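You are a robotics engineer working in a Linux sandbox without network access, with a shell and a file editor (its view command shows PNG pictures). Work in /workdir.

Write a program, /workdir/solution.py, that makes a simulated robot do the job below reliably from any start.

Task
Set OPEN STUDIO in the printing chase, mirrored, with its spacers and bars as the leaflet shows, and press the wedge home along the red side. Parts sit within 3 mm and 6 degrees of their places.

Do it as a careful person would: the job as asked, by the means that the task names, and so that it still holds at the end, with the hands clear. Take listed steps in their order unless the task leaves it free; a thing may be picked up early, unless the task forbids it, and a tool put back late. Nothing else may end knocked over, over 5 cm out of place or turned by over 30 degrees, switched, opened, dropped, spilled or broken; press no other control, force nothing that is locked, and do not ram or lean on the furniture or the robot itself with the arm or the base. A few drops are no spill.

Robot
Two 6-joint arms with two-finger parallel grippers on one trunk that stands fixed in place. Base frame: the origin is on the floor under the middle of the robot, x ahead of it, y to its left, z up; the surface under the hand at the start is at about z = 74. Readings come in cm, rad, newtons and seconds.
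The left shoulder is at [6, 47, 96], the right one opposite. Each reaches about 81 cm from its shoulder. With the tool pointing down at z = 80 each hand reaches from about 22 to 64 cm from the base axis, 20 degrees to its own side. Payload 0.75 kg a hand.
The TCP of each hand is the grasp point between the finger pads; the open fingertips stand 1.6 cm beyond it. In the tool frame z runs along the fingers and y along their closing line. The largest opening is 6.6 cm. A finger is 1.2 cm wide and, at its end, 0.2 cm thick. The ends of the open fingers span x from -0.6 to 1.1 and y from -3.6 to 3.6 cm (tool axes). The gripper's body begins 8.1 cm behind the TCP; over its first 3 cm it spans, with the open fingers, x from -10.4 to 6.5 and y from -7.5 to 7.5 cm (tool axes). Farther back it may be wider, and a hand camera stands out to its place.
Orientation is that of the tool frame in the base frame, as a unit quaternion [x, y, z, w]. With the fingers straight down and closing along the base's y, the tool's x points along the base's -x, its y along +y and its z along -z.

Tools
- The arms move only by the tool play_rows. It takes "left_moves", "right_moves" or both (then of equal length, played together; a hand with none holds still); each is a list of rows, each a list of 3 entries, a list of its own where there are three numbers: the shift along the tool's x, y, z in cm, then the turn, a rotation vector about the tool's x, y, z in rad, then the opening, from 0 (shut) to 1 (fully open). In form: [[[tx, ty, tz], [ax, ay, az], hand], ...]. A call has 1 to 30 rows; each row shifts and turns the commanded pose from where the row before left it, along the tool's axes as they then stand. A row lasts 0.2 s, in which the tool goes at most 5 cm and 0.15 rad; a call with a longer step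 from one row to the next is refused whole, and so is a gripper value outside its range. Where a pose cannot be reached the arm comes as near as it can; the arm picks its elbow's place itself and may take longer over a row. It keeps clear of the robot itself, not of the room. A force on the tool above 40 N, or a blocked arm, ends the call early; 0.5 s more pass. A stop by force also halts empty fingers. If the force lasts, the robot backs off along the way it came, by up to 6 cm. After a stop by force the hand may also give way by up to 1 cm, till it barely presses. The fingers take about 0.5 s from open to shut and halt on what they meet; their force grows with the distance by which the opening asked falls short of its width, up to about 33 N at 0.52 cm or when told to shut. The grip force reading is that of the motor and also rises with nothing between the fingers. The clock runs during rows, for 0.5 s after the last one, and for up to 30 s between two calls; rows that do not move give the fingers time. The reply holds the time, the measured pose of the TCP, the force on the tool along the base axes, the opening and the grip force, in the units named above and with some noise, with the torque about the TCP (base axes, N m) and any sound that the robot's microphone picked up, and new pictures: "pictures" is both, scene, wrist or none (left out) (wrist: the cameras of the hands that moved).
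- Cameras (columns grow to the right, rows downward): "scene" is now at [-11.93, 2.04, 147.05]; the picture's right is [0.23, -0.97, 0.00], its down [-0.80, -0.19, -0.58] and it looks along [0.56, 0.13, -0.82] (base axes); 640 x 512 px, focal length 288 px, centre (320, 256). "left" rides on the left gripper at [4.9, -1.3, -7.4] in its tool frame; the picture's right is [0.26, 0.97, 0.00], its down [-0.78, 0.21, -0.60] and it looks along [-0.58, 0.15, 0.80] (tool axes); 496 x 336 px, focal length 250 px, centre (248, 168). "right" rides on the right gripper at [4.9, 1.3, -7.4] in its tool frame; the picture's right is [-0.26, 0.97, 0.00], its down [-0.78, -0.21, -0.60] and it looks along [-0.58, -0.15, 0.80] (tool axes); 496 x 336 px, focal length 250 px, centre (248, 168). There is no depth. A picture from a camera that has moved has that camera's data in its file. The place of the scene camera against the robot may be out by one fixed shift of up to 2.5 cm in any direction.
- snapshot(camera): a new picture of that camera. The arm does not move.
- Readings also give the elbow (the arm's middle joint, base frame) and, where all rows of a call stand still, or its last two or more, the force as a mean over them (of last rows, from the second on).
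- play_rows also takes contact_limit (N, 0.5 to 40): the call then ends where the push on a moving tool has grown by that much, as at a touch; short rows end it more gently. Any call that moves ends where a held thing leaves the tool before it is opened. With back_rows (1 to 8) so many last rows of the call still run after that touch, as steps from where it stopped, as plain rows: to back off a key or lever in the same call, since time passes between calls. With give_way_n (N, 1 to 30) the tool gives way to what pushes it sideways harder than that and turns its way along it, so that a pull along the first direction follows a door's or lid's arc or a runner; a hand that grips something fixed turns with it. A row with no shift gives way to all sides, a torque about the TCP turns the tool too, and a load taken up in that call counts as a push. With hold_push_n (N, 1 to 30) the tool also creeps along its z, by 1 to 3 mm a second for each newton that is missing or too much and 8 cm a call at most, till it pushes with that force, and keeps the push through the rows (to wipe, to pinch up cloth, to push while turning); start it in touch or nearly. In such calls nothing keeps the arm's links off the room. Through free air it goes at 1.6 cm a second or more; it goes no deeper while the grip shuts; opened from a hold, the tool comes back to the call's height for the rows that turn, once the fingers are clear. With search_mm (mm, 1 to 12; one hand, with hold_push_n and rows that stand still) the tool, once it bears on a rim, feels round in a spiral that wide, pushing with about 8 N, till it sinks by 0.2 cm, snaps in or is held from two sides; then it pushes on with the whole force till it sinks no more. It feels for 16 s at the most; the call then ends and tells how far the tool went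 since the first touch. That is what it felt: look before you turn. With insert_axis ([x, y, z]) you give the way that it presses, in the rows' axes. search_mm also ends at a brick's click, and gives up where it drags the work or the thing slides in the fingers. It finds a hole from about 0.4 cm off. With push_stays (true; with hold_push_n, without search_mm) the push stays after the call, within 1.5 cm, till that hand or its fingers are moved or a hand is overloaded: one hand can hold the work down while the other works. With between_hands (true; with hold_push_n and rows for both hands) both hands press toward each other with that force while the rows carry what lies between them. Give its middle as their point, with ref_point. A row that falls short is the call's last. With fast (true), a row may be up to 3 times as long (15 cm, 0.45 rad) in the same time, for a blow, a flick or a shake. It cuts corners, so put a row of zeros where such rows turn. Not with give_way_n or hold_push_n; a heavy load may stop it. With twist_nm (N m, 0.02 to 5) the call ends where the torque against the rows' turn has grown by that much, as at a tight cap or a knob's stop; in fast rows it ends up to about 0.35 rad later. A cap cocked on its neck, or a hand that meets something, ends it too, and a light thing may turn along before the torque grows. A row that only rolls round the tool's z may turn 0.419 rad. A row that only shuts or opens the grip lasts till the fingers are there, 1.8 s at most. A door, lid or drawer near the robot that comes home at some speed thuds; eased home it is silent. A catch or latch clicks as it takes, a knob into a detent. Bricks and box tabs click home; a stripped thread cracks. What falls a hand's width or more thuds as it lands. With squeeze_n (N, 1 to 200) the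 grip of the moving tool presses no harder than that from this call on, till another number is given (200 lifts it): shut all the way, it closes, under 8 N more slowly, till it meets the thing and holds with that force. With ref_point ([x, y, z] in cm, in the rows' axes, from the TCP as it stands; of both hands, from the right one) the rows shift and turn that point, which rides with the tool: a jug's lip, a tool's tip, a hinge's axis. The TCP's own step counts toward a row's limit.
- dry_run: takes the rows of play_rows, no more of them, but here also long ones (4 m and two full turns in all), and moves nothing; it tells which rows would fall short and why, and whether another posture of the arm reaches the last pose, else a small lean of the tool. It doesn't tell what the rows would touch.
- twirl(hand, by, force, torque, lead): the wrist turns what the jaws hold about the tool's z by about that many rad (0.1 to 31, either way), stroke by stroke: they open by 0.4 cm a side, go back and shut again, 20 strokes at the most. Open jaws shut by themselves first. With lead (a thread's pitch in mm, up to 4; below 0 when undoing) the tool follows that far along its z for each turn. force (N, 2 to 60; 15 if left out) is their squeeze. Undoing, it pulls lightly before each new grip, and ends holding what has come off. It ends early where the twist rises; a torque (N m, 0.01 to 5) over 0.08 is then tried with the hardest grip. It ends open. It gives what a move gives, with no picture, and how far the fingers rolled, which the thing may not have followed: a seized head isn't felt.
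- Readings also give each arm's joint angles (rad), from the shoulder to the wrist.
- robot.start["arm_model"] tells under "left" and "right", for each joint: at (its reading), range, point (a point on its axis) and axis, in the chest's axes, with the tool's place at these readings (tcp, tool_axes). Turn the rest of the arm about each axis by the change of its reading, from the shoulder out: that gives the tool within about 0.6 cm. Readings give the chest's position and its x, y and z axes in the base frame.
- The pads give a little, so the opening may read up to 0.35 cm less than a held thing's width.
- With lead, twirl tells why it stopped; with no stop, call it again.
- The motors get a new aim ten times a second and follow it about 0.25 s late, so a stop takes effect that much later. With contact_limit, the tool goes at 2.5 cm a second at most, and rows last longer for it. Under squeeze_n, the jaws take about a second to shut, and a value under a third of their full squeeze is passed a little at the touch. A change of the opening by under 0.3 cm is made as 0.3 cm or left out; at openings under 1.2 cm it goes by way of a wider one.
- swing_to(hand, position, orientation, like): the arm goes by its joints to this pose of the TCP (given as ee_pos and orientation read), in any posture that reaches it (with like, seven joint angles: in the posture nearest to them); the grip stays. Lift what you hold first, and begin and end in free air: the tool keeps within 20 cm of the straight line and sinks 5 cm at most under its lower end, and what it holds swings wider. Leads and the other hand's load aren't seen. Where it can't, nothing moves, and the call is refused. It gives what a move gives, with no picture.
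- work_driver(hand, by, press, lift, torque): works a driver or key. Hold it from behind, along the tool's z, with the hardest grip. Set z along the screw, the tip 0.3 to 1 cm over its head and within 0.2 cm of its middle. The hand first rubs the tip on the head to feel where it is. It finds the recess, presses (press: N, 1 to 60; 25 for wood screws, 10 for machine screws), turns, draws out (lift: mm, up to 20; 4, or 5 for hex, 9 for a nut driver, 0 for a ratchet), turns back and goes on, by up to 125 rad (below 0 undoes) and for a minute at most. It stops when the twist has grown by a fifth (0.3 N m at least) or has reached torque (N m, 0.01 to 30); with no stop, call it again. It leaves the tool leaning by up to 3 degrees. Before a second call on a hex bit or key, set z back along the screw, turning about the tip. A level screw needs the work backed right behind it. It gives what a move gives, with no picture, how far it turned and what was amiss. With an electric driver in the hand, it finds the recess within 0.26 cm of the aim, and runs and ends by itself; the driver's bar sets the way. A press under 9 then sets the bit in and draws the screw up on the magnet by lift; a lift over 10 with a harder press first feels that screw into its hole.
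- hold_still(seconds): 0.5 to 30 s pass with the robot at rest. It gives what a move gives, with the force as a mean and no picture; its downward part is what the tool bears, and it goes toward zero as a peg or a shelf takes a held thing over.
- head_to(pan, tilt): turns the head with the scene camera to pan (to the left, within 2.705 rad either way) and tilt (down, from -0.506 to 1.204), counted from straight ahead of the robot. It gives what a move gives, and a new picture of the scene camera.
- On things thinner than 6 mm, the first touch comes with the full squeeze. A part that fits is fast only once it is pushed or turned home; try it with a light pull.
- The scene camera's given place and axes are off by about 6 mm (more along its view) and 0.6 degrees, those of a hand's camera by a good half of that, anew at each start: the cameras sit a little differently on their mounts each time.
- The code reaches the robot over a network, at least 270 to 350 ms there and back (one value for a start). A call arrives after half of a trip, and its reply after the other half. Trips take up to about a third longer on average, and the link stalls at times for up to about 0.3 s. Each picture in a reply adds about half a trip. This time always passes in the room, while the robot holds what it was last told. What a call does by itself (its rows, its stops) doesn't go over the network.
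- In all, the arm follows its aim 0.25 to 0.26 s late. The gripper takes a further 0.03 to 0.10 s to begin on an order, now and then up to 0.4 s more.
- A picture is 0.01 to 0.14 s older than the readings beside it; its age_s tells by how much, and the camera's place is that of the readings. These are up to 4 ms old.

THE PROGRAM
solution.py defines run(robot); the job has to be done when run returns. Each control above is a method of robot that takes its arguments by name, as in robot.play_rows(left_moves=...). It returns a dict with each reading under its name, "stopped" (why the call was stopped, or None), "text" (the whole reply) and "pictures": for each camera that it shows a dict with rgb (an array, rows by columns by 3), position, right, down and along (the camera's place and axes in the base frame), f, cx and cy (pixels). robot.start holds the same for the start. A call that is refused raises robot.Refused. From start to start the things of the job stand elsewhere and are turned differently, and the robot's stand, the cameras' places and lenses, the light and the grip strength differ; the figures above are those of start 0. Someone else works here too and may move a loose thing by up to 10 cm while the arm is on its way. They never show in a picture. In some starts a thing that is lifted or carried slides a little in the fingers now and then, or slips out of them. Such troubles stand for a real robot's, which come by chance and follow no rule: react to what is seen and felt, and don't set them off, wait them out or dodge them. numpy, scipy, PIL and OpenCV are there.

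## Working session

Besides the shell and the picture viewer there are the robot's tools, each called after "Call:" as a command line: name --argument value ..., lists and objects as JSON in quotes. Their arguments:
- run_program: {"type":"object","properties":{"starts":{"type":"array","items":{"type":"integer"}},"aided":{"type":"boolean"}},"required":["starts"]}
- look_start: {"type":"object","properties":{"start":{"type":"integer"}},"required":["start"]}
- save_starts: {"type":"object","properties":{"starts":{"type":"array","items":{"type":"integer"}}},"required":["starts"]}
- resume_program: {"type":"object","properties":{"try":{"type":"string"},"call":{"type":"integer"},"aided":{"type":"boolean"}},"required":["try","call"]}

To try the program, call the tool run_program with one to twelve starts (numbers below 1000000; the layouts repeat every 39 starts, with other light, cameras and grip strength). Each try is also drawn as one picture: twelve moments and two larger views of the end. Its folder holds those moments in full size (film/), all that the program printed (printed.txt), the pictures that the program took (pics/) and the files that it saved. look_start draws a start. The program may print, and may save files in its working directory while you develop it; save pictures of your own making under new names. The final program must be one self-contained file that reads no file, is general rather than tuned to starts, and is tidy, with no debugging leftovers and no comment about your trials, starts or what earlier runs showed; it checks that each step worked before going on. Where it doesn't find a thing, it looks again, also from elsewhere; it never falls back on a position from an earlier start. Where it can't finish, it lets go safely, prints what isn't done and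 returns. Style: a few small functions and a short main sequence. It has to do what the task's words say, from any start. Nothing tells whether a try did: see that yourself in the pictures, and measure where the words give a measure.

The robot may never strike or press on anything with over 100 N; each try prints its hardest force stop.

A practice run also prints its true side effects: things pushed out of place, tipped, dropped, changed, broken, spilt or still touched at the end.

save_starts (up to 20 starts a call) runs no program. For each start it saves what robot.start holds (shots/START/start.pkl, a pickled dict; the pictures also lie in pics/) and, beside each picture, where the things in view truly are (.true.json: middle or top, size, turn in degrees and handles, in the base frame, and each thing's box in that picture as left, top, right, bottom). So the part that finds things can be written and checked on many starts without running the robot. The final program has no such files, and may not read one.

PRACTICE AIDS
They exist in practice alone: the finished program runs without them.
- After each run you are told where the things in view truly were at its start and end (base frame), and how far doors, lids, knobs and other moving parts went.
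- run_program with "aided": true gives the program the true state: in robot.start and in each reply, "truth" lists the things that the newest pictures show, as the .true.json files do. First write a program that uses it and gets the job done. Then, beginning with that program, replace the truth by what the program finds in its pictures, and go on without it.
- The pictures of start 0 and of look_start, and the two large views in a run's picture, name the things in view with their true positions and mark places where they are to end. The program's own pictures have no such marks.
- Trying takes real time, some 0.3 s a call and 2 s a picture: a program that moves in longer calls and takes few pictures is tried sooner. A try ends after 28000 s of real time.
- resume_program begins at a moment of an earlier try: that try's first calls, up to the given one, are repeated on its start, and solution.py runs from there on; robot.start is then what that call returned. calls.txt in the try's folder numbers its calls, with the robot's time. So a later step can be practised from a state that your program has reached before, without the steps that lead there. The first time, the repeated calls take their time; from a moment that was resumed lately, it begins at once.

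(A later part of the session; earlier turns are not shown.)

```bash
cd /workdir && ls && wc -l src/*
```

```text
an1.py
an10.py
an11.py
an12.py
an13.py
an14.py
an15.py
an16.py
an2.py
an20.py
an21.py
an22.py
an23.py
an24.py
an25.py
an3.py
an4.py
an5.py
an6.py
an7.py
an8.py
an9.py
build.py
camerr.py
e2.py
e3.py
e4.py
e5.py
e6.py
e7.py
finds.pkl
finger.pkl
finger2.pkl
kin0.py
mont.py
montage.py
o1.txt
o2.txt
off.py
pics
runs
shots
solution.py
src
start0
tab.py
v
vis0.py
xlib.py
   37 src/dev.py
  128 src/p1_geom.py
  173 src/p2_shapes.py
  356 src/p3_vision.py
  260 src/p4_world.py
  221 src/p5_hand.py
   15 src/p6_survey.py
 1190 total
```

```bash
cd /workdir && cat src/p1_geom.py src/p2_shapes.py
```

```text
"""Set OPEN STUDIO in a printing chase with two arms and their hand cameras.

Lengths are in cm, angles in rad, and poses are 4x4 matrices in the base frame.  In the frame
of a part as it sits in the chase, x runs along the row, y away from the red side and z up.
"""
import itertools
from dataclasses import dataclass

import cv2
import numpy as np
from scipy.spatial.transform import Rotation

inv, norm, rad = np.linalg.inv, np.linalg.norm, np.radians
X, Y, Z = np.eye(3)
RANDOM = np.random.default_rng(0)


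class Trouble(Exception):
    """A step did not work as planned."""


# ---------------------------------------------------------------- geometry

def shift(*offset):
    """Pose(s) of a pure shift, given as a vector, an array of vectors or three numbers."""
    offset = np.asarray(offset[0] if len(offset) == 1 else offset, float)
    pose = np.zeros(offset.shape[:-1] + (4, 4)) + np.eye(4)
    pose[..., :3, 3] = offset
    return pose


def turn(axis, angle=1.0):
    """Pose(s) of a pure turn by the rotation vector axis * angle."""
    vector = np.asarray(angle, float)[..., None] * axis
    pose = shift(np.zeros(vector.shape))
    pose[..., :3, :3] = Rotation.from_rotvec(vector.reshape(-1, 3)).as_matrix().reshape(vector.shape + (3,))
    return pose


def apply(pose, points):
    """Points carried by a pose, or by each of several poses."""
    points = np.asarray(points, float)
    origin = pose[..., :3, 3] if points.ndim == 1 else pose[..., None, :3, 3]
    return points @ np.swapaxes(pose[..., :3, :3], -1, -2) + origin


def nudged(pose, twist):
    """The pose shifted by twist[:3] and turned about its own origin by twist[3:] (outer axes)."""
    result = turn(twist[..., 3:]) @ pose
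    result[..., :3, 3] = pose[:3, 3] + twist[..., :3]
    return result


def twist_between(start, end):
    """The twist that nudges one pose into the other."""
    spin = Rotation.from_matrix(end[:3, :3] @ start[:3, :3].T).as_rotvec()
    return np.r_[end[:3, 3] - start[:3, 3], spin]


def lever(offset):
    """Matrix that turns a twist about a point into the same twist about the point + offset."""
    matrix = np.eye(6)
    matrix[:3, 3:] = np.cross(np.eye(3), offset).T
    return matrix


def heading(pose):
    return np.arctan2(pose[1, 0], pose[0, 0])


def grid(*axes):
    """All combinations of the given values, one in each row."""
    return np.array(list(itertools.product(*axes)), float)


# ---------------------------------------------------------------- kinematics

SIDES = {"left": -1, "right": 1}
UPPER_ARM, FOREARM, HAND_LENGTH = np.array([5.955, 0, 30.0]), 30.0, 19.98
JOINT_MIN = np.array([-2.9, -1.6, 0.55, -2.9, 0.3, -2.88])
JOINT_MAX = np.array([2.9, 1.08, 2.7, 2.9, 2.05, 2.88])
DOWN = turn(Y, np.pi)


def shoulder(side):
    return np.array([6.0, -47.0 * side, 96.0])


def joint_frames(side, q):
    """Frames of the six joints and of the tool for the joint angles q (one set or several)."""
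    links = (shoulder(side), 0 * Z, UPPER_ARM, FOREARM * Z, 0 * Z, 0 * Z)
    frames = [np.eye(4)]
    for joint, (link, axis) in enumerate(zip(links, joint_axes(side))):
        frames.append(frames[-1] @ shift(link) @ turn(axis, q[..., joint]))
    return frames[1:] + [frames[-1] @ shift(HAND_LENGTH * Z)]


def joint_axes(side):
    return side * Z, Y, Y, side * Z, Y, side * Z


def forward(side, q):
    return joint_frames(side, q)[-1]


def jacobian(side, q):
    """Twist of the tool for a unit change of each joint."""
    *frames, tool = joint_frames(side, q)
    axes = np.array([frame[:3, :3] @ axis for frame, axis in zip(frames, joint_axes(side))])
    return np.c_[np.cross(axes, [tool[:3, 3] - frame[:3, 3] for frame in frames]), axes].T


def inverse(side, pose):
    """Joint angles, elbow up, for one tool pose or several; a stretched arm if out of reach."""
    x, y, z = np.moveaxis(pose[..., :3, 3] - HAND_LENGTH * pose[..., :3, 2] - shoulder(side), -1, 0)
    upper, crank = norm(UPPER_ARM), np.arctan2(UPPER_ARM[0], UPPER_ARM[2])
    bend = np.arccos(np.clip((x * x + y * y + z * z - upper ** 2 - FOREARM ** 2) / (2 * upper * FOREARM), -1, 1))
    swing = np.arctan2(y, x)
    pitch = np.arctan2(np.hypot(x, y), z) - np.arctan2(FOREARM * np.sin(bend), upper + FOREARM * np.cos(bend))
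    wrist = turn(Y, -pitch - bend) @ turn(Z, -swing) @ pose
    return np.stack([side * swing, pitch - crank, bend + crank,
                     side * np.arctan2(wrist[..., 1, 2], wrist[..., 0, 2]),
                     np.arccos(np.clip(wrist[..., 2, 2], -1, 1)),
                     side * np.arctan2(wrist[..., 2, 1], -wrist[..., 2, 0])], -1)


def within_range(q, slack=0.0):
    return ((q > JOINT_MIN - slack) & (q < JOINT_MAX + slack)).all(-1)


# ---------------------------------------------------------------- shapes of the things

TABLE, MAT_HEIGHT = 74.0, 0.8
INNER, FLOOR, RIM = np.array([6.95, 5.95]), -0.45, 0.8      # the chase's well, from its middle
LETTER_WIDTH = dict(O=2.7, P=2.4, E=2.1, N=2.8, S=2.2, T=2.3, U=2.5, D=2.6, I=1.3, A=2.9, R=3.0)
FACE, SHOULDER = 1.15, 0.93                                 # heights over a letter's middle
LIT = ("steel", "wood")                                     # colours of things known by their bright top
PIXEL = 0.16                                                # of a glyph's bitmap
UPRIGHT, HALF_TURN = np.eye(4), turn(Z, np.pi)


def rectangle(x, y):
    return [(-x, -y), (x, -y), (x, y), (-x, y)]


def glyph_loops(letter):
    """Outline (anticlockwise) and hole of a mirrored glyph, seen from above."""
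    a, b, c, t = LETTER_WIDTH[letter] / 2 - 0.08, 1.57, 0.41, 0.63
    i, j, h = a - t, b - t, t / 2
    bowl = [(i, -0.44), (i, -b), (a, -b), (a, b), (c - a, b), (-a, b - c), (-a, c - 0.44), (c - a, -0.44)]
    half = {
        "O": [(c - a, -b), (a - c, -b), (a, c - b), (a, b - c)],
        "N": [(-a, -b), (0.75 - a, -b), (i, 0.56), (i, -b), (a, -b)],
        "I": [(-a, -b), (a, -b), (a, -1.12), (h, -1.12), (h, 1.12), (a, 1.12)],
        "S": [(h - a, -b), (a - h, -b), (a, h - b), (a, -t), (i, -t), (i, -j), (-i, -j), (-i, -h), (a - h, -h),
              (a, 0), (a, b - h)]}
    whole = {
        "P": bowl,
        "R": bowl + [(-0.87, -0.44), (-a, -b), (0.7 - a, -b), (-0.16, -0.44)],
        "D": [(0.57 - a, -b), (a, -b), (a, b), (0.57 - a, b), (-a, 1), (-a, -1)],
        "E": [(-a, -b), (a, -b), (a, b), (-a, b), (-a, j), (i, j), (i, h), (-0.57, h), (-0.57, -h), (i, -h),
              (i, -j), (-a, -j)],
        "T": [(-h, -b), (h, -b), (h, j), (a, j), (a, b), (-a, b), (-a, j), (-h, j)],
        "U": [(c - a, -b), (a - c, -b), (a, c - b), (a, b), (i, b), (i, -j), (-i, -j), (-i, b), (-a, b),
              (-a, c - b)],
        "A": [(-a, -b), (-i, -b), (-i, -0.69), (i, -0.69), (i, -b), (a, -b), (a, j), (i, b), (-i, b), (-a, j)]}
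    outline = whole.get(letter) or half[letter] + [(-x, -y) for x, y in half[letter]]
    low = dict(O=-j, D=-j, P=0.19, R=0.19, A=-0.06).get(letter)
    return [outline] + ([] if low is None else [[(-i, low), (-i, j), (i, j), (i, low)]])


def loop_edges(outline, z, tone=0):
    """Edges as (start, end, normal of the face on their left, of the other face, tone).

    The tone is +1 or -1 where the left is stronger or weaker in the shape's colour than what lies behind.
    """
    return [((*a, z), (*b, z), Z, -Z, tone) for a, b in zip(outline, outline[1:] + outline[:1])]


def prism_edges(outline, low, high, tone=1):
    edges, ends = [], np.array(outline, float)
    sides = np.cross(np.c_[np.roll(ends, -1, 0) - ends, np.zeros(len(ends))], Z)
    for k, (a, side) in enumerate(zip(ends, sides)):
        b, side, before = ends[(k + 1) % len(ends)], side / norm(side), sides[k - 1] / norm(sides[k - 1])
        for start, end, left, right in (((*a, high), (*b, high), Z, side), ((*a, low), (*b, low), side, -Z),
                                        ((*a, high), (*a, low), side, before)):
            edges += [(start, end, left, right, tone), (end, start, right, left, tone)]
    return edges


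class Shape:
    """A rigid model: edges to look for, solid boxes, a colour, and the turns that leave it as it is."""

    def __init__(self, size, colour, edges=None, boxes=None, alike=(UPRIGHT, HALF_TURN), glyph=None):
        self.half, self.colour, self.alike, self.glyph = np.array(size) / 2, colour, np.array(alike), glyph
        edges = edges or prism_edges(rectangle(*self.half[:2]), -self.half[2], self.half[2])
        self.start, self.end, self.left, self.right, self.tone = (np.array(a, float) for a in zip(*edges))
        self.boxes = np.array(boxes or [(-self.half, self.half)], float)
        self.corners = grid(*[(-1, 1)] * 3) * self.half
        self.radius = norm(self.half)

    def height(self, pose):
        """How far the thing reaches above and below its middle."""
        return np.abs(pose[..., 2, :3]) @ self.half


def letter_shape(letter):
    a, loops = LETTER_WIDTH[letter] / 2, glyph_loops(letter)
    edges = prism_edges(rectangle(a, 1.7), -FACE, SHOULDER, -1) + sum((loop_edges(l, FACE, 1) for l in loops), [])
    boxes = [((-a, -1.7, -FACE), (a, 1.7, SHOULDER)), ((0.08 - a, -1.57, 0), (a - 0.08, 1.57, FACE))]
    size = np.array([int(2 * a / PIXEL), 21])
    bitmap = np.zeros(size[::-1] * 8, np.uint8)
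    cv2.fillPoly(bitmap, [np.int32(np.round((np.array(l) / PIXEL + size / 2) * 8 - 0.5)) for l in loops], 255)
    glyph = cv2.GaussianBlur(cv2.resize(np.float32(bitmap), size, interpolation=cv2.INTER_AREA), (0, 0), 0.5)
    alike = (UPRIGHT, HALF_TURN) if letter in "OINS" else (UPRIGHT,)
    return Shape((2 * a, 3.4, 2.3), "light", edges, boxes, alike, glyph)


def wedge_shape():
    profile = [(-0.5, -1.35), (0.5, -1.35), (0.7, -0.7), (0.7, 1.35), (-0.7, 1.35), (-0.7, -0.7)]
    edges = [(*np.roll(edge[:4], 1, 1), 1) for edge in prism_edges(profile, -6.8, 6.8)]
    boxes = [((-6.8, -0.5, -1.35), (6.8, 0.5, 1.35)), ((-6.8, -0.7, -0.7), (6.8, 0.7, 1.35))]
    return Shape((13.6, 1.4, 2.7), "red", edges, boxes)


def chase_shape():
    """A floor and four walls, chamfered inside; the red wall is at -y."""
    (a, b), (c, d), chamfer = INNER + 1.2, INNER, 0.2
    lip, foot = loop_edges(rectangle(c, d)[::-1], RIM - chamfer), loop_edges(rectangle(c, d), FLOOR)
    red = [(*lip[2][:3], Y, 1), (lip[2][1], lip[2][0], Y, Z, 0), (*foot[0][:4], -1)]
    edges = prism_edges(rectangle(a, b), -RIM, RIM) + lip[:2] + lip[3:] + foot[1:] + red
    boxes = [((-a, -b, -RIM), (a, b, FLOOR))]
    for c, d, top in ((c, d, RIM - chamfer), (c + chamfer, d + chamfer, RIM)):
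        boxes += [((-a, -b, -RIM), (-c, b, top)), ((c, -b, -RIM), (a, b, top)),
                  ((-a, -b, -RIM), (a, -d, top)), ((-a, d, -RIM), (a, b, top))]
    return Shape((2 * a, 2 * b, 2 * RIM), "frame", edges, boxes, (UPRIGHT,))


def leaflet_shape():
    """The leaning sheet with its stand, as a flight of thin boxes."""
    low, high = (-5.6, -14.8), (1.8, 14.8)
    corners = [(-21, *low), (21, *low), (21, *high), (-21, *high)]
    front = np.cross(X, np.subtract(corners[2], corners[1]))
    edges = [(a, b, front, -front, 1) for a, b in zip(corners, corners[1:] + corners[:1])]
    steps = np.linspace(low, high, 9)
    boxes = [((-21, a[0], a[1]), (21, b[0] + 0.4, b[1])) for a, b in zip(steps, steps[1:])]
    return Shape((42, 11.5, 29.6), "paper", edges, boxes + [((-18, -2, -14.8), (18, 5.75, 8))], (UPRIGHT,))


def rolls(axis, count):
    return [flip @ turn(axis, 2 * np.pi * k / count) for k in range(count) for flip in (UPRIGHT, HALF_TURN)]


SHAPES = {letter: letter_shape(letter) for letter in LETTER_WIDTH} | {
    "spacer": Shape((1.8, 3.4, 1.7), "steel", alike=rolls(Y, 2)),
    "bar": Shape((13.6, 1.7, 1.7), "wood", alike=rolls(X, 4)),
    "wedge": wedge_shape(),
    "chase": chase_shape(),
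    "letter board": Shape((22, 15, MAT_HEIGHT), "grey"),
    "bar board": Shape((17, 15, MAT_HEIGHT), "grey"),
    "leaflet": leaflet_shape()}


# ---------------------------------------------------------------- shape of the hand

OPENING, TIP, TIP_MIDDLE = 6.6, 1.585, 0.35     # widest gap; z of the fingertips and x of their middle


def finger_section(rise):
    """Corners of a finger's cross-section at a height over its tip; y counts from its inner face."""
    inner, outer = 0.092 * rise, 0.21 + 0.428 * min(rise, 6)
    back, front = -0.14 - 0.344 * rise, 0.84 + 0.204 * rise
    return [(x, y, TIP - rise) for x in (back, front) for y in (inner, outer)]


def both_fingers(points, width):
    points = np.array(points, float) + Y * width / 2
    return points, points * (1, -1, 1)


def fingertip_shape():
    """The outline that the open fingertips show to their own camera."""
    (back, _, front, outer), (back_up, _, _, outer_up) = finger_section(0), finger_section(3)
    left, right = both_fingers([back_up, back, back, front, outer, outer_up], OPENING)
    ends = np.r_[left[::-1], right].reshape(-1, 2, 3)
    return Shape((2, 8, 4), "light", [(a, b, -Z, Z, -1) for a, b in ends], [(Z * 9, Z * 10)])


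def hand_balls(width):
    """Balls (x, y, z, radius) that fill the hand: fingers, rails, bracket, camera and wrist."""
    corners = np.array([finger_section(rise) for rise in (0, 0.4, 0.8, 1.3, 2, 2.8, 3.7, 4.7, 6, 7.5, 9)])
    finger = np.r_[corners.reshape(-1, 3), (corners[:, :2] + corners[:, 2:]).reshape(-1, 3) / 2]
    fingers = np.vstack(both_fingers(finger, width))
    body = [(grid((-2.4, 0.4), np.linspace(-6.2, 6.2, 7), (-9.5, -11.5)), 1.8),
            (grid((-8.6, -6.6, -4.6), (-0.8, 0.8), (-9.7, -12)), 2.1),
            (grid((3, 5), (-1.8, 0, 1.8), (-9.2, -11.5)), 2.0),
            (grid((0,), (0,), (-14, -17, -20)), 4.5)]
    return np.vstack([np.c_[points, np.full(len(points), size)] for points, size in [(fingers, 0)] + body])


FINGERTIPS = fingertip_shape()
```

```bash
cd /workdir && cat src/p3_vision.py
```

```text
# ---------------------------------------------------------------- fitting shapes to a picture

@dataclass
class Match:
    pose: np.ndarray
    score: float            # share of the visible edges that the picture bears out
    count: int              # edge points in view
    weight: np.ndarray      # information matrix of a twist of the pose
    pull: np.ndarray        # gradient that goes with it


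class Picture:
    """A hand camera's picture, with the camera's pose and the pixels that the fingers leave clear."""

    def __init__(self, data, pose):
        self.pose, self.focal = pose, data["f"]
        self.centre = np.array([data["cx"], data["cy"]]) - 0.5
        self.image = cv2.GaussianBlur(np.float32(data["rgb"]), (0, 0), 0.6)
        self.log = np.log(self.image + 20)
        self.clear = np.zeros(self.image.shape[:2], np.float32)
        self.clear[3:-3, 3:-3] = 1
        self.colours, self.slopes = {"light": self.log[..., 0].copy()}, {}

    @property
    def eye(self):
        return self.pose[:3, 3]

    def project(self, points):
        local = (points - self.eye) @ self.pose[:3, :3]
        return local[..., :2] / np.maximum(local[..., 2:], 0.2) * self.focal + self.centre

    def sample(self, layer, pixels):
        flat = np.float32(np.clip(pixels, -9, 9999))[(None,) * (3 - pixels.ndim)]
        values = cv2.remap(layer, flat, None, cv2.INTER_LINEAR) if flat.size else np.zeros(0)
        return values.reshape(pixels.shape[:-1] + layer.shape[2:])

    def mask_fingers(self, hand_pose, width):
        knuckle = [(x, y, z) for x, z in ((-2, -4), (2.0, -3.8), (2.4, -4.4), (2.7, -7)) for y in (0.6, 2.9)]
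        for part in (finger_section(0) + finger_section(8), knuckle):
            for points in both_fingers(part, width):
                hull = cv2.convexHull(np.int32(np.round(self.project(apply(hand_pose, points)))))
                cv2.fillConvexPoly(self.clear, hull, 0)
        self.clear = cv2.erode(self.clear, np.ones((7, 7)))

    def sort_colours(self, table):
        """Rate each pixel for the colours of the things, against the log colour of the table."""
        red, green, blue = np.moveaxis(self.log - table, -1, 0)

        def ramp(value, low, high):
            return np.float32(np.clip((value - low) / (high - low), 0, 1))
        reddish, grey = ramp(red - green, 0.15, 0.4), ramp(blue - red, 0.1, 0.4) * ramp(red - green, 0.15, 0)
        self.colours |= {"red": reddish, "grey": grey, "frame": grey + 2 * reddish,
                         "steel": ramp(blue, -0.2, 0.8), "paper": ramp(blue - red, 0, 0.3),
                         "wood": ramp(red, -0.7, 0.3) * ramp(blue - red, 0.3, 0.1) * ramp(red - green, 0.35, 0.2),
                         "dark": ramp(red, -0.25, -0.55) * ramp(red - green, 0.45, 0.3)}

    def slope(self, colour, blur):
        """Gradient of a colour's layer, scaled so that a step of one gives one."""
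        if (colour, blur) not in self.slopes:
            soft = cv2.GaussianBlur(self.colours[colour], (0, 0), blur)
            self.slopes[colour, blur] = np.dstack(np.gradient(soft)[::-1]) * 2.5 * np.hypot(blur, 1)
        return self.slopes[colour, blur]

    def sees(self, points, solids):
        """Which points lie in the clear part of the picture with none of the solids in front."""
        seen = self.sample(self.clear, self.project(points)) > 0.99
        seen[seen] = ~solids.hide(self.eye, points[seen])
        return seen


class Solids:
    """The boxes of some shapes at their poses, for tests of sight and of clearance."""

    def __init__(self, placed):
        boxes = [(inv(pose), box) for shape, pose in placed for box in shape.boxes]
        self.frames = np.array([frame for frame, _ in boxes]).reshape(-1, 4, 4)
        self.low, self.high = np.array([box for _, box in boxes]).reshape(-1, 2, 1, 3).swapaxes(0, 1)

    def hide(self, eye, points):
        origin = apply(self.frames, eye[None])
        rays = apply(self.frames, points) - origin + 1e-9
        a, b = (self.low + 0.03 - origin) / rays, (self.high - 0.03 - origin) / rays
        enter, leave = np.minimum(a, b).max(2), np.maximum(a, b).min(2)
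        return ((enter < leave) & (enter < 1) & (leave > 0)).any(0)

    def distance(self, points):
        """Distance of each point from the nearest box; below zero inside one."""
        local = apply(self.frames, points)
        beyond = np.maximum(self.low - local, local - self.high)
        return (norm(np.maximum(beyond, 0), axis=2) + np.minimum(beyond.max(2), 0)).min(0, initial=99)


def edge_points(picture, shape, pose, others, spacing=4):
    """Visible points on a shape's edges, in its own frame, with their edges' directions and tones."""
    sight = apply(inv(pose), picture.eye) - shape.start
    left, right = (sight * shape.left).sum(1), (sight * shape.right).sum(1)
    tone = shape.tone * (right < 0)
    if shape.colour in LIT:
        tone = 1.0 * (shape.left @ pose[2, :3] > 0.75) - (shape.right @ pose[2, :3] > 0.75)
    used = (left > np.maximum(right, 0)) & ((shape.tone >= 0) | (right < 0))
    start, span, tone = shape.start[used], (shape.end - shape.start)[used], tone[used]
    length = norm(picture.project(apply(pose, start + span)) - picture.project(apply(pose, start)), axis=1)
    counts = np.where(length > 3, np.clip((length - 2) // spacing, 1, 24), 0).astype(int)
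    edge = np.repeat(np.arange(len(counts)), counts)
    along = (np.arange(len(edge)) - (np.cumsum(counts) - counts)[edge] + 1) / (counts[edge] + 1)
    points = start[edge] + along[:, None] * span[edge]
    seen = picture.sees(apply(pose, points), Solids(others + [(shape, pose)]))
    return points[seen], span[edge][seen], tone[edge][seen]


def edge_pixels(picture, pose, points, spans):
    """Pixels of edge points, and unit normals there that point to the left of the edges."""
    pixels = picture.project(apply(pose, points))
    along = picture.project(apply(pose, points + 0.01 * spans)) - pixels
    return pixels, along[:, ::-1] * (1, -1) / (norm(along, axis=1, keepdims=True) + 1e-9)


def edge_offsets(picture, pixels, normals, tones, reach):
    """Distance along each normal to the likeliest sharp edge in the picture, and that edge's strength."""
    steps = np.arange(-reach - 3.5, reach + 3.6, 0.5)
    line = pixels[:, None] + steps[:, None] * normals[:, None]
    aside = (normals[:, ::-1] * (1.2, -1.2))[:, None]
    profile = sum(picture.sample(picture.image, line + k * aside) for k in (-1, 0, 1)) / 3
    change = profile[:, 2:] - profile[:, :-2]
    slope = norm(change, axis=2) * (change.sum(2) * tones[:, None] >= 0)
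    before, peak, after = slope[:, 4:-6], slope[:, 5:-5], slope[:, 6:-4]
    sharpness = peak - np.minimum(slope[:, :-10], slope[:, 10:])
    strength = np.minimum(sharpness / (norm(profile[:, 6:-6], axis=2) + 40) / 0.06, 1)
    strength *= (peak > before) & (peak >= after) & (strength > 0.25)
    offset = (steps[6:-6] + 0.25 * (before - after) / np.minimum(before - 2 * peak + after, -1e-6)) * (strength > 0)
    best = np.arange(len(pixels)), (strength * np.exp(-1.4 * (offset / reach) ** 2)).argmax(1)
    return offset[best], strength[best]


def edge_jacobian(picture, pose, points, normals):
    """Shift of each edge point along its normal, in pixels, for a twist of the pose."""
    arms = points @ pose[:3, :3].T
    local = (arms + pose[:3, 3] - picture.eye) @ picture.pose[:3, :3]
    slope = np.c_[normals, -(normals * local[:, :2]).sum(1) / local[:, 2]] * picture.focal / local[:, 2:]
    slope = slope @ picture.pose[:3, :3].T
    return np.c_[slope, np.cross(arms, slope)]


def point_shares(spans):
    """Weights for edge points by which the short edges of a long thing have a say, too."""
    shares = 1 / np.sqrt((spans[:, None] == spans).all(2).sum(1))
    return shares / shares.sum()


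def outline_rating(picture, shape, poses, points, spans, tones, blur):
    """How well the steps in a shape's colour follow its outline, for each of several poses."""
    normals = np.float32(edge_pixels(picture, poses[0], points, spans)[1] * tones[:, None])
    pixels = np.clip(picture.project(apply(poses, points)) + 0.5, 0, np.array(picture.clear.shape[::-1]) - 1)
    column, row = np.moveaxis(pixels.astype(int), -1, 0)
    steps = (picture.slope(shape.colour, blur)[row, column] * normals).sum(2)
    return np.where(picture.clear[row, column], np.tanh(steps / 0.45), 0.15) @ point_shares(spans)


def outline_points(picture, shape, pose, others):
    points, spans, tones = edge_points(picture, shape, pose, others, 5)
    chosen = np.nonzero(tones)[0]
    chosen = chosen[::1 + len(chosen) // 100]
    return points[chosen], spans[chosen], tones[chosen]


def coarse_search(picture, shape, guess, spread, others):
    """The pose, drawn with the given covariance, whose outline lies best on the picture's colours."""
    root, draws = np.linalg.cholesky(spread), np.zeros((1, 6))
    for scale, count in ((1.2, 900), (0.5, 40), (0.25, 30), (0.12, 30), (0.06, 20)):
        best = nudged(guess, root @ draws[0])
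        points, spans, tones = outline_points(picture, shape, best, others)
        if len(points) < 6:
            break
        slopes = edge_jacobian(picture, best, points, edge_pixels(picture, best, points, spans)[1]) @ root
        blur = np.clip(2 ** np.round(np.log2(0.4 * scale * norm(slopes, axis=1).mean())), 1, 8)
        draws = np.r_[draws, np.repeat(draws, count, 0) + RANDOM.normal(0, scale, (count * len(draws), 6))]
        rating = outline_rating(picture, shape, nudged(guess, draws @ root.T), points, spans, tones, blur)
        draws = draws[np.argsort(0.004 * (draws ** 2).sum(1) - rating)[:10]]
    return nudged(guess, root @ draws[0])


def fit(picture, shape, guess, spread, others=(), search=True):
    """Fit a shape's edges to the picture, from a guess of its pose with the given covariance.

    A seventh unknown takes up how far blur makes the bright side of each edge swell.
    """
    others, prior = list(others), np.diag([0, 0, 0, 0, 0, 0, 0.3 ** -2])
    prior[:6, :6] = inv(spread)
    pose = coarse_search(picture, shape, guess, spread, others) if search else guess
    for reach in (3, 3, 2, 2):
        points, spans, tones = edge_points(picture, shape, pose, others)
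        if len(points) < 8:
            return Match(guess, 0.0, len(points), np.zeros((6, 6)), np.zeros(6))
        pixels, normals = edge_pixels(picture, pose, points, spans)
        offsets, strengths = edge_offsets(picture, pixels, normals, tones * (shape.colour == "light"), reach)
        slopes = np.c_[edge_jacobian(picture, pose, points, normals), tones]
        away, rest = np.r_[twist_between(guess, pose), 0], offsets
        for _ in range(4):
            trust = strengths / (1 + (rest / (0.3 * reach)) ** 2) * 4 / (1 + len(points) / 60)
            weight = slopes.T @ (slopes * trust[:, None])
            step = np.linalg.solve(weight + prior, slopes.T @ (trust * offsets) - prior @ away)
            rest = offsets - slopes @ step
        pose = nudged(pose, step[:6])
    score = point_shares(spans) @ (np.minimum(2 * strengths, 1) * np.exp(-(rest / 1.1) ** 4))
    weight = weight[:6, :6] - np.outer(weight[6, :6], weight[6, :6]) / (weight[6, 6] + prior[6, 6])
    return Match(pose, score, len(points), weight, slopes[:, :6].T @ (trust * rest))


def glyph_likeness(picture, shape, pose, others=()):
    """Correlation of a letter's face with the picture; None if too little of the face shows."""
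    rows, columns = shape.glyph.shape
    cells = grid(np.arange(rows) - (rows - 1) / 2, np.arange(columns) - (columns - 1) / 2)[:, ::-1] * PIXEL
    points, sight = apply(pose, np.c_[cells, np.full(len(cells), FACE)]), picture.eye - pose[:3, 3]
    seen = picture.sees(points, Solids(others))
    if seen.mean() < 0.55 or sight @ pose[:3, 2] < 0.4 * norm(sight):
        return None
    shades = picture.sample(picture.image, picture.project(points[seen]))[:, 0]
    return np.corrcoef(shades + RANDOM.normal(0, 2, len(shades)), shape.glyph.ravel()[seen])[0, 1]


def colour_likeness(picture, shape, pose, others=()):
    """How much of its colour a thing's visible surface has; fairly much if too little of it shows."""
    steps = (-0.7, -0.35, 0, 0.35, 0.7)
    faces = np.vstack([np.roll(grid(steps, steps, (-1, 1)), k, 1) for k in range(3)])
    colour = {"light": "dark", "frame": "red"}.get(shape.colour, shape.colour)
    if shape.colour in LIT:
        faces = faces[np.trunc(faces) @ pose[2, :3] > 0.5]
    if shape.colour == "frame":
        faces = grid(steps, (-0.92,), (1,))
    points = apply(pose, faces[(faces[:, 2] < 1) | (shape.glyph is None)] * shape.half)
    points = points[picture.sees(points, Solids(list(others) + [(shape, pose)]))]
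    if len(points) < 3 or colour == "paper":
        return 0.7
    return min(picture.sample(picture.colours[colour], picture.project(points)).mean() / 0.45, 1)


def belief(picture, shape, match, others):
    """How well a match is borne out by the edges, the glyph and the colour together, from 0 to 1."""
    outline = outline_points(picture, shape, match.pose, list(others))
    if match.count < 12 or len(outline[0]) < 4:
        return 0.0
    likeness = None if shape.glyph is None else glyph_likeness(picture, shape, match.pose, others)
    if likeness is not None:
        return min(match.score + 0.15, 2 * likeness - 0.85)
    contrast = min(outline_rating(picture, shape, match.pose[None], *outline, 1)[0] / 0.75, 1)
    return (match.score + contrast) / 2 * (colour_likeness(picture, shape, match.pose, others) + 1) / 2


# ---------------------------------------------------------------- spotting things anywhere in a picture

def top_views(picture, layer, centre, reach, cell, angles):
    """A level square round the centre as seen from above, turned by each angle, with its frame."""
    size = int(2 * reach / cell)
    camera = np.array([[picture.focal, 0, picture.centre[0]], [0, picture.focal, picture.centre[1]], Z])
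    for angle in angles:
        frame = shift(centre) @ turn(Z, angle) @ shift(-reach, -reach, 0)
        warp = camera @ (inv(picture.pose) @ frame)[:3, [0, 1, 3]] * (cell, cell, 1)
        yield frame, cv2.warpPerspective(layer, warp, (size, size), flags=cv2.INTER_LINEAR | cv2.WARP_INVERSE_MAP)


def peaks(rating, least, count=12):
    rows, columns = np.nonzero((rating > least) & (rating == cv2.dilate(rating, np.ones((5, 5)))))
    best = np.argsort(-rating[rows, columns])[:count]
    return zip(rating[rows, columns][best], np.c_[columns, rows][best])


def best_apart(spots, apart, count):
    """The best of the spots (rating, kind, pose), no two of them close together."""
    kept = []
    for spot in sorted(spots, key=lambda spot: -spot[0]):
        if len(kept) < count and all(norm(spot[2][:2, 3] - other[2][:2, 3]) > apart for other in kept):
            kept.append(spot)
    return kept


def spot_letters(picture, centre, reach):
    """Likely upright letters, by the correlation of their faces with top views."""
    spots, layer = [], np.dstack([picture.image[..., 0], picture.colours["dark"] * picture.clear, picture.clear])
    level = (*centre[:2], TABLE + MAT_HEIGHT / 2 + 2 * FACE)
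    for frame, view in top_views(picture, layer, level, reach, PIXEL, rad(np.arange(0, 180, 10))):
        dark, clear = (cv2.blur(view[..., k], (15, 21), anchor=(0, 0)) for k in (1, 2))
        shades, gate = view[..., 0].copy(), (dark > 0.08) & (dark < 0.8) & (clear > 0.85)
        for kind in LETTER_WIDTH:
            glyph = SHAPES[kind].glyph
            for flip in range(2 // len(SHAPES[kind].alike)):
                rating = cv2.matchTemplate(shades, np.rot90(glyph, 2 * flip).copy(), cv2.TM_CCOEFF_NORMED)
                for value, cell in peaks(rating * gate[:len(rating), :rating.shape[1]], 0.5):
                    middle = (cell + (np.array(glyph.shape[::-1]) - 1) / 2) * PIXEL
                    spots.append((value, kind, frame @ shift(*middle, -FACE) @ turn(Z, np.pi * flip)))
    return best_apart(spots, 1.8, 18)


def spot_boxes(picture, kind, rest, centre, reach):
    """Likely places of a box-like thing that rests in a given way, by the steps in its colour round its top."""
    shape, spots = SHAPES[kind], []
    half = np.abs(rest[:3, :3]) @ shape.half
    cell, colour = max(0.17, half[:2].max() / 24), "dark" if shape.glyph is not None else shape.colour
    a, b = np.round(half[:2] / cell).astype(int)
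    level = (*centre[:2], TABLE + 2 * half[2] + (MAT_HEIGHT / 2 if shape.radius < 8 else 0))
    layer = np.dstack([picture.colours[colour], picture.clear])
    layer = cv2.GaussianBlur(layer, (0, 0), max(0.3, 0.6 * cell * picture.focal / norm(picture.eye - level)))
    slack = np.ones((2 * int((0.35 if colour in LIT else 0.75) / cell) + 1,) * 2)
    for frame, view in top_views(picture, layer, level, reach, cell, rad(np.arange(0, 180, 5 if a + b > 24 else 10))):
        clear, rating = view[..., 1] > 0.9, 0
        for axis, window, offset in ((0, (2 * a - 1, 1), b), (1, (1, 2 * b - 1), a)):
            for sign in (1, -1):
                steps = np.where(clear, np.tanh(sign * np.gradient(view[..., 0], axis=axis) / 0.18), 0.2)
                rating += np.roll(cv2.dilate(cv2.blur(steps, window), slack), sign * offset, axis) / 4
        filling = cv2.blur(np.where(clear, view[..., 0], 0.25), (2 * a - 1, 2 * b - 1))
        rating = cv2.GaussianBlur(np.float32(rating * np.minimum(filling / 0.5, 1)), (0, 0), len(slack) / 3)
        spots += [(value, kind, frame @ shift(*(spot * cell), -half[2]) @ rest) for value, spot in peaks(rating, 0.25)]
    return best_apart(spots, 1.0, 3 if shape.radius > 8 else 6)


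def spotting_spread(picture, shape, pose):
    """Covariance of a pose that comes from a top view: sure across the line of sight only."""
    sight, spread = pose[:3, 3] - picture.eye, np.zeros((6, 6))
    loose = 0.3 if shape.colour == "grey" else 1
    spread[:3, :3] = np.diag([1, 1, loose ** 4]) * (0.1 + 0.045 * shape.radius) ** 2
    spread[:3, :3] += np.outer(sight, sight) * (0.025 * loose) ** 2
    angles = np.minimum(0.5 / np.maximum(np.roll(shape.half, 1), np.roll(shape.half, 2)), 0.2)
    squeeze = np.diag([loose, loose, 0.6]) @ pose[:3, :3] * angles
    spread[3:, 3:] = squeeze @ squeeze.T
    return spread


def readings(kind, pose):
    """The kinds and poses that a thing could be mistaken for."""
    shape = SHAPES[kind]
    if shape.glyph is not None and pose[2, 2] > 0.7:
        return [(other, pose @ flip) for other in LETTER_WIDTH
                for flip in (UPRIGHT, HALF_TURN)[:2 // len(SHAPES[other].alike)]]
    if kind == "spacer":
        return [(kind, pose), (kind, pose @ turn(Y, np.pi / 2))]
    if kind == "wedge" and abs(pose[2, 2]) > 0.7:
        return [(kind, pose), (kind, pose @ turn(X, np.pi))]
    if kind in ("chase", "wedge") or shape.glyph is not None:
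        return [(kind, pose), (kind, pose @ turn(np.eye(3)[np.abs(pose[2, :3]).argmax()], np.pi))]
    return [(kind, pose)]


def recognise(picture, kind, pose, others, search=True):
    """Fit the likeliest readings of a spot; gives the belief, kind and match of the best one."""
    shape, results = SHAPES[kind], []
    spread = spotting_spread(picture, shape, pose)
    if search:
        pose = fit(picture, shape, pose, spread, others).pose
    choices = readings(kind, pose)
    if len(choices) > 2:
        choices.sort(key=lambda choice: -(glyph_likeness(picture, SHAPES[choice[0]], choice[1], others) or 0))
    for kind, pose in choices[:3]:
        match = fit(picture, SHAPES[kind], pose, spread, others, search=kind == "chase")
        results.append((belief(picture, SHAPES[kind], match, others), kind, match))
    return max(results, key=lambda result: result[0])
```

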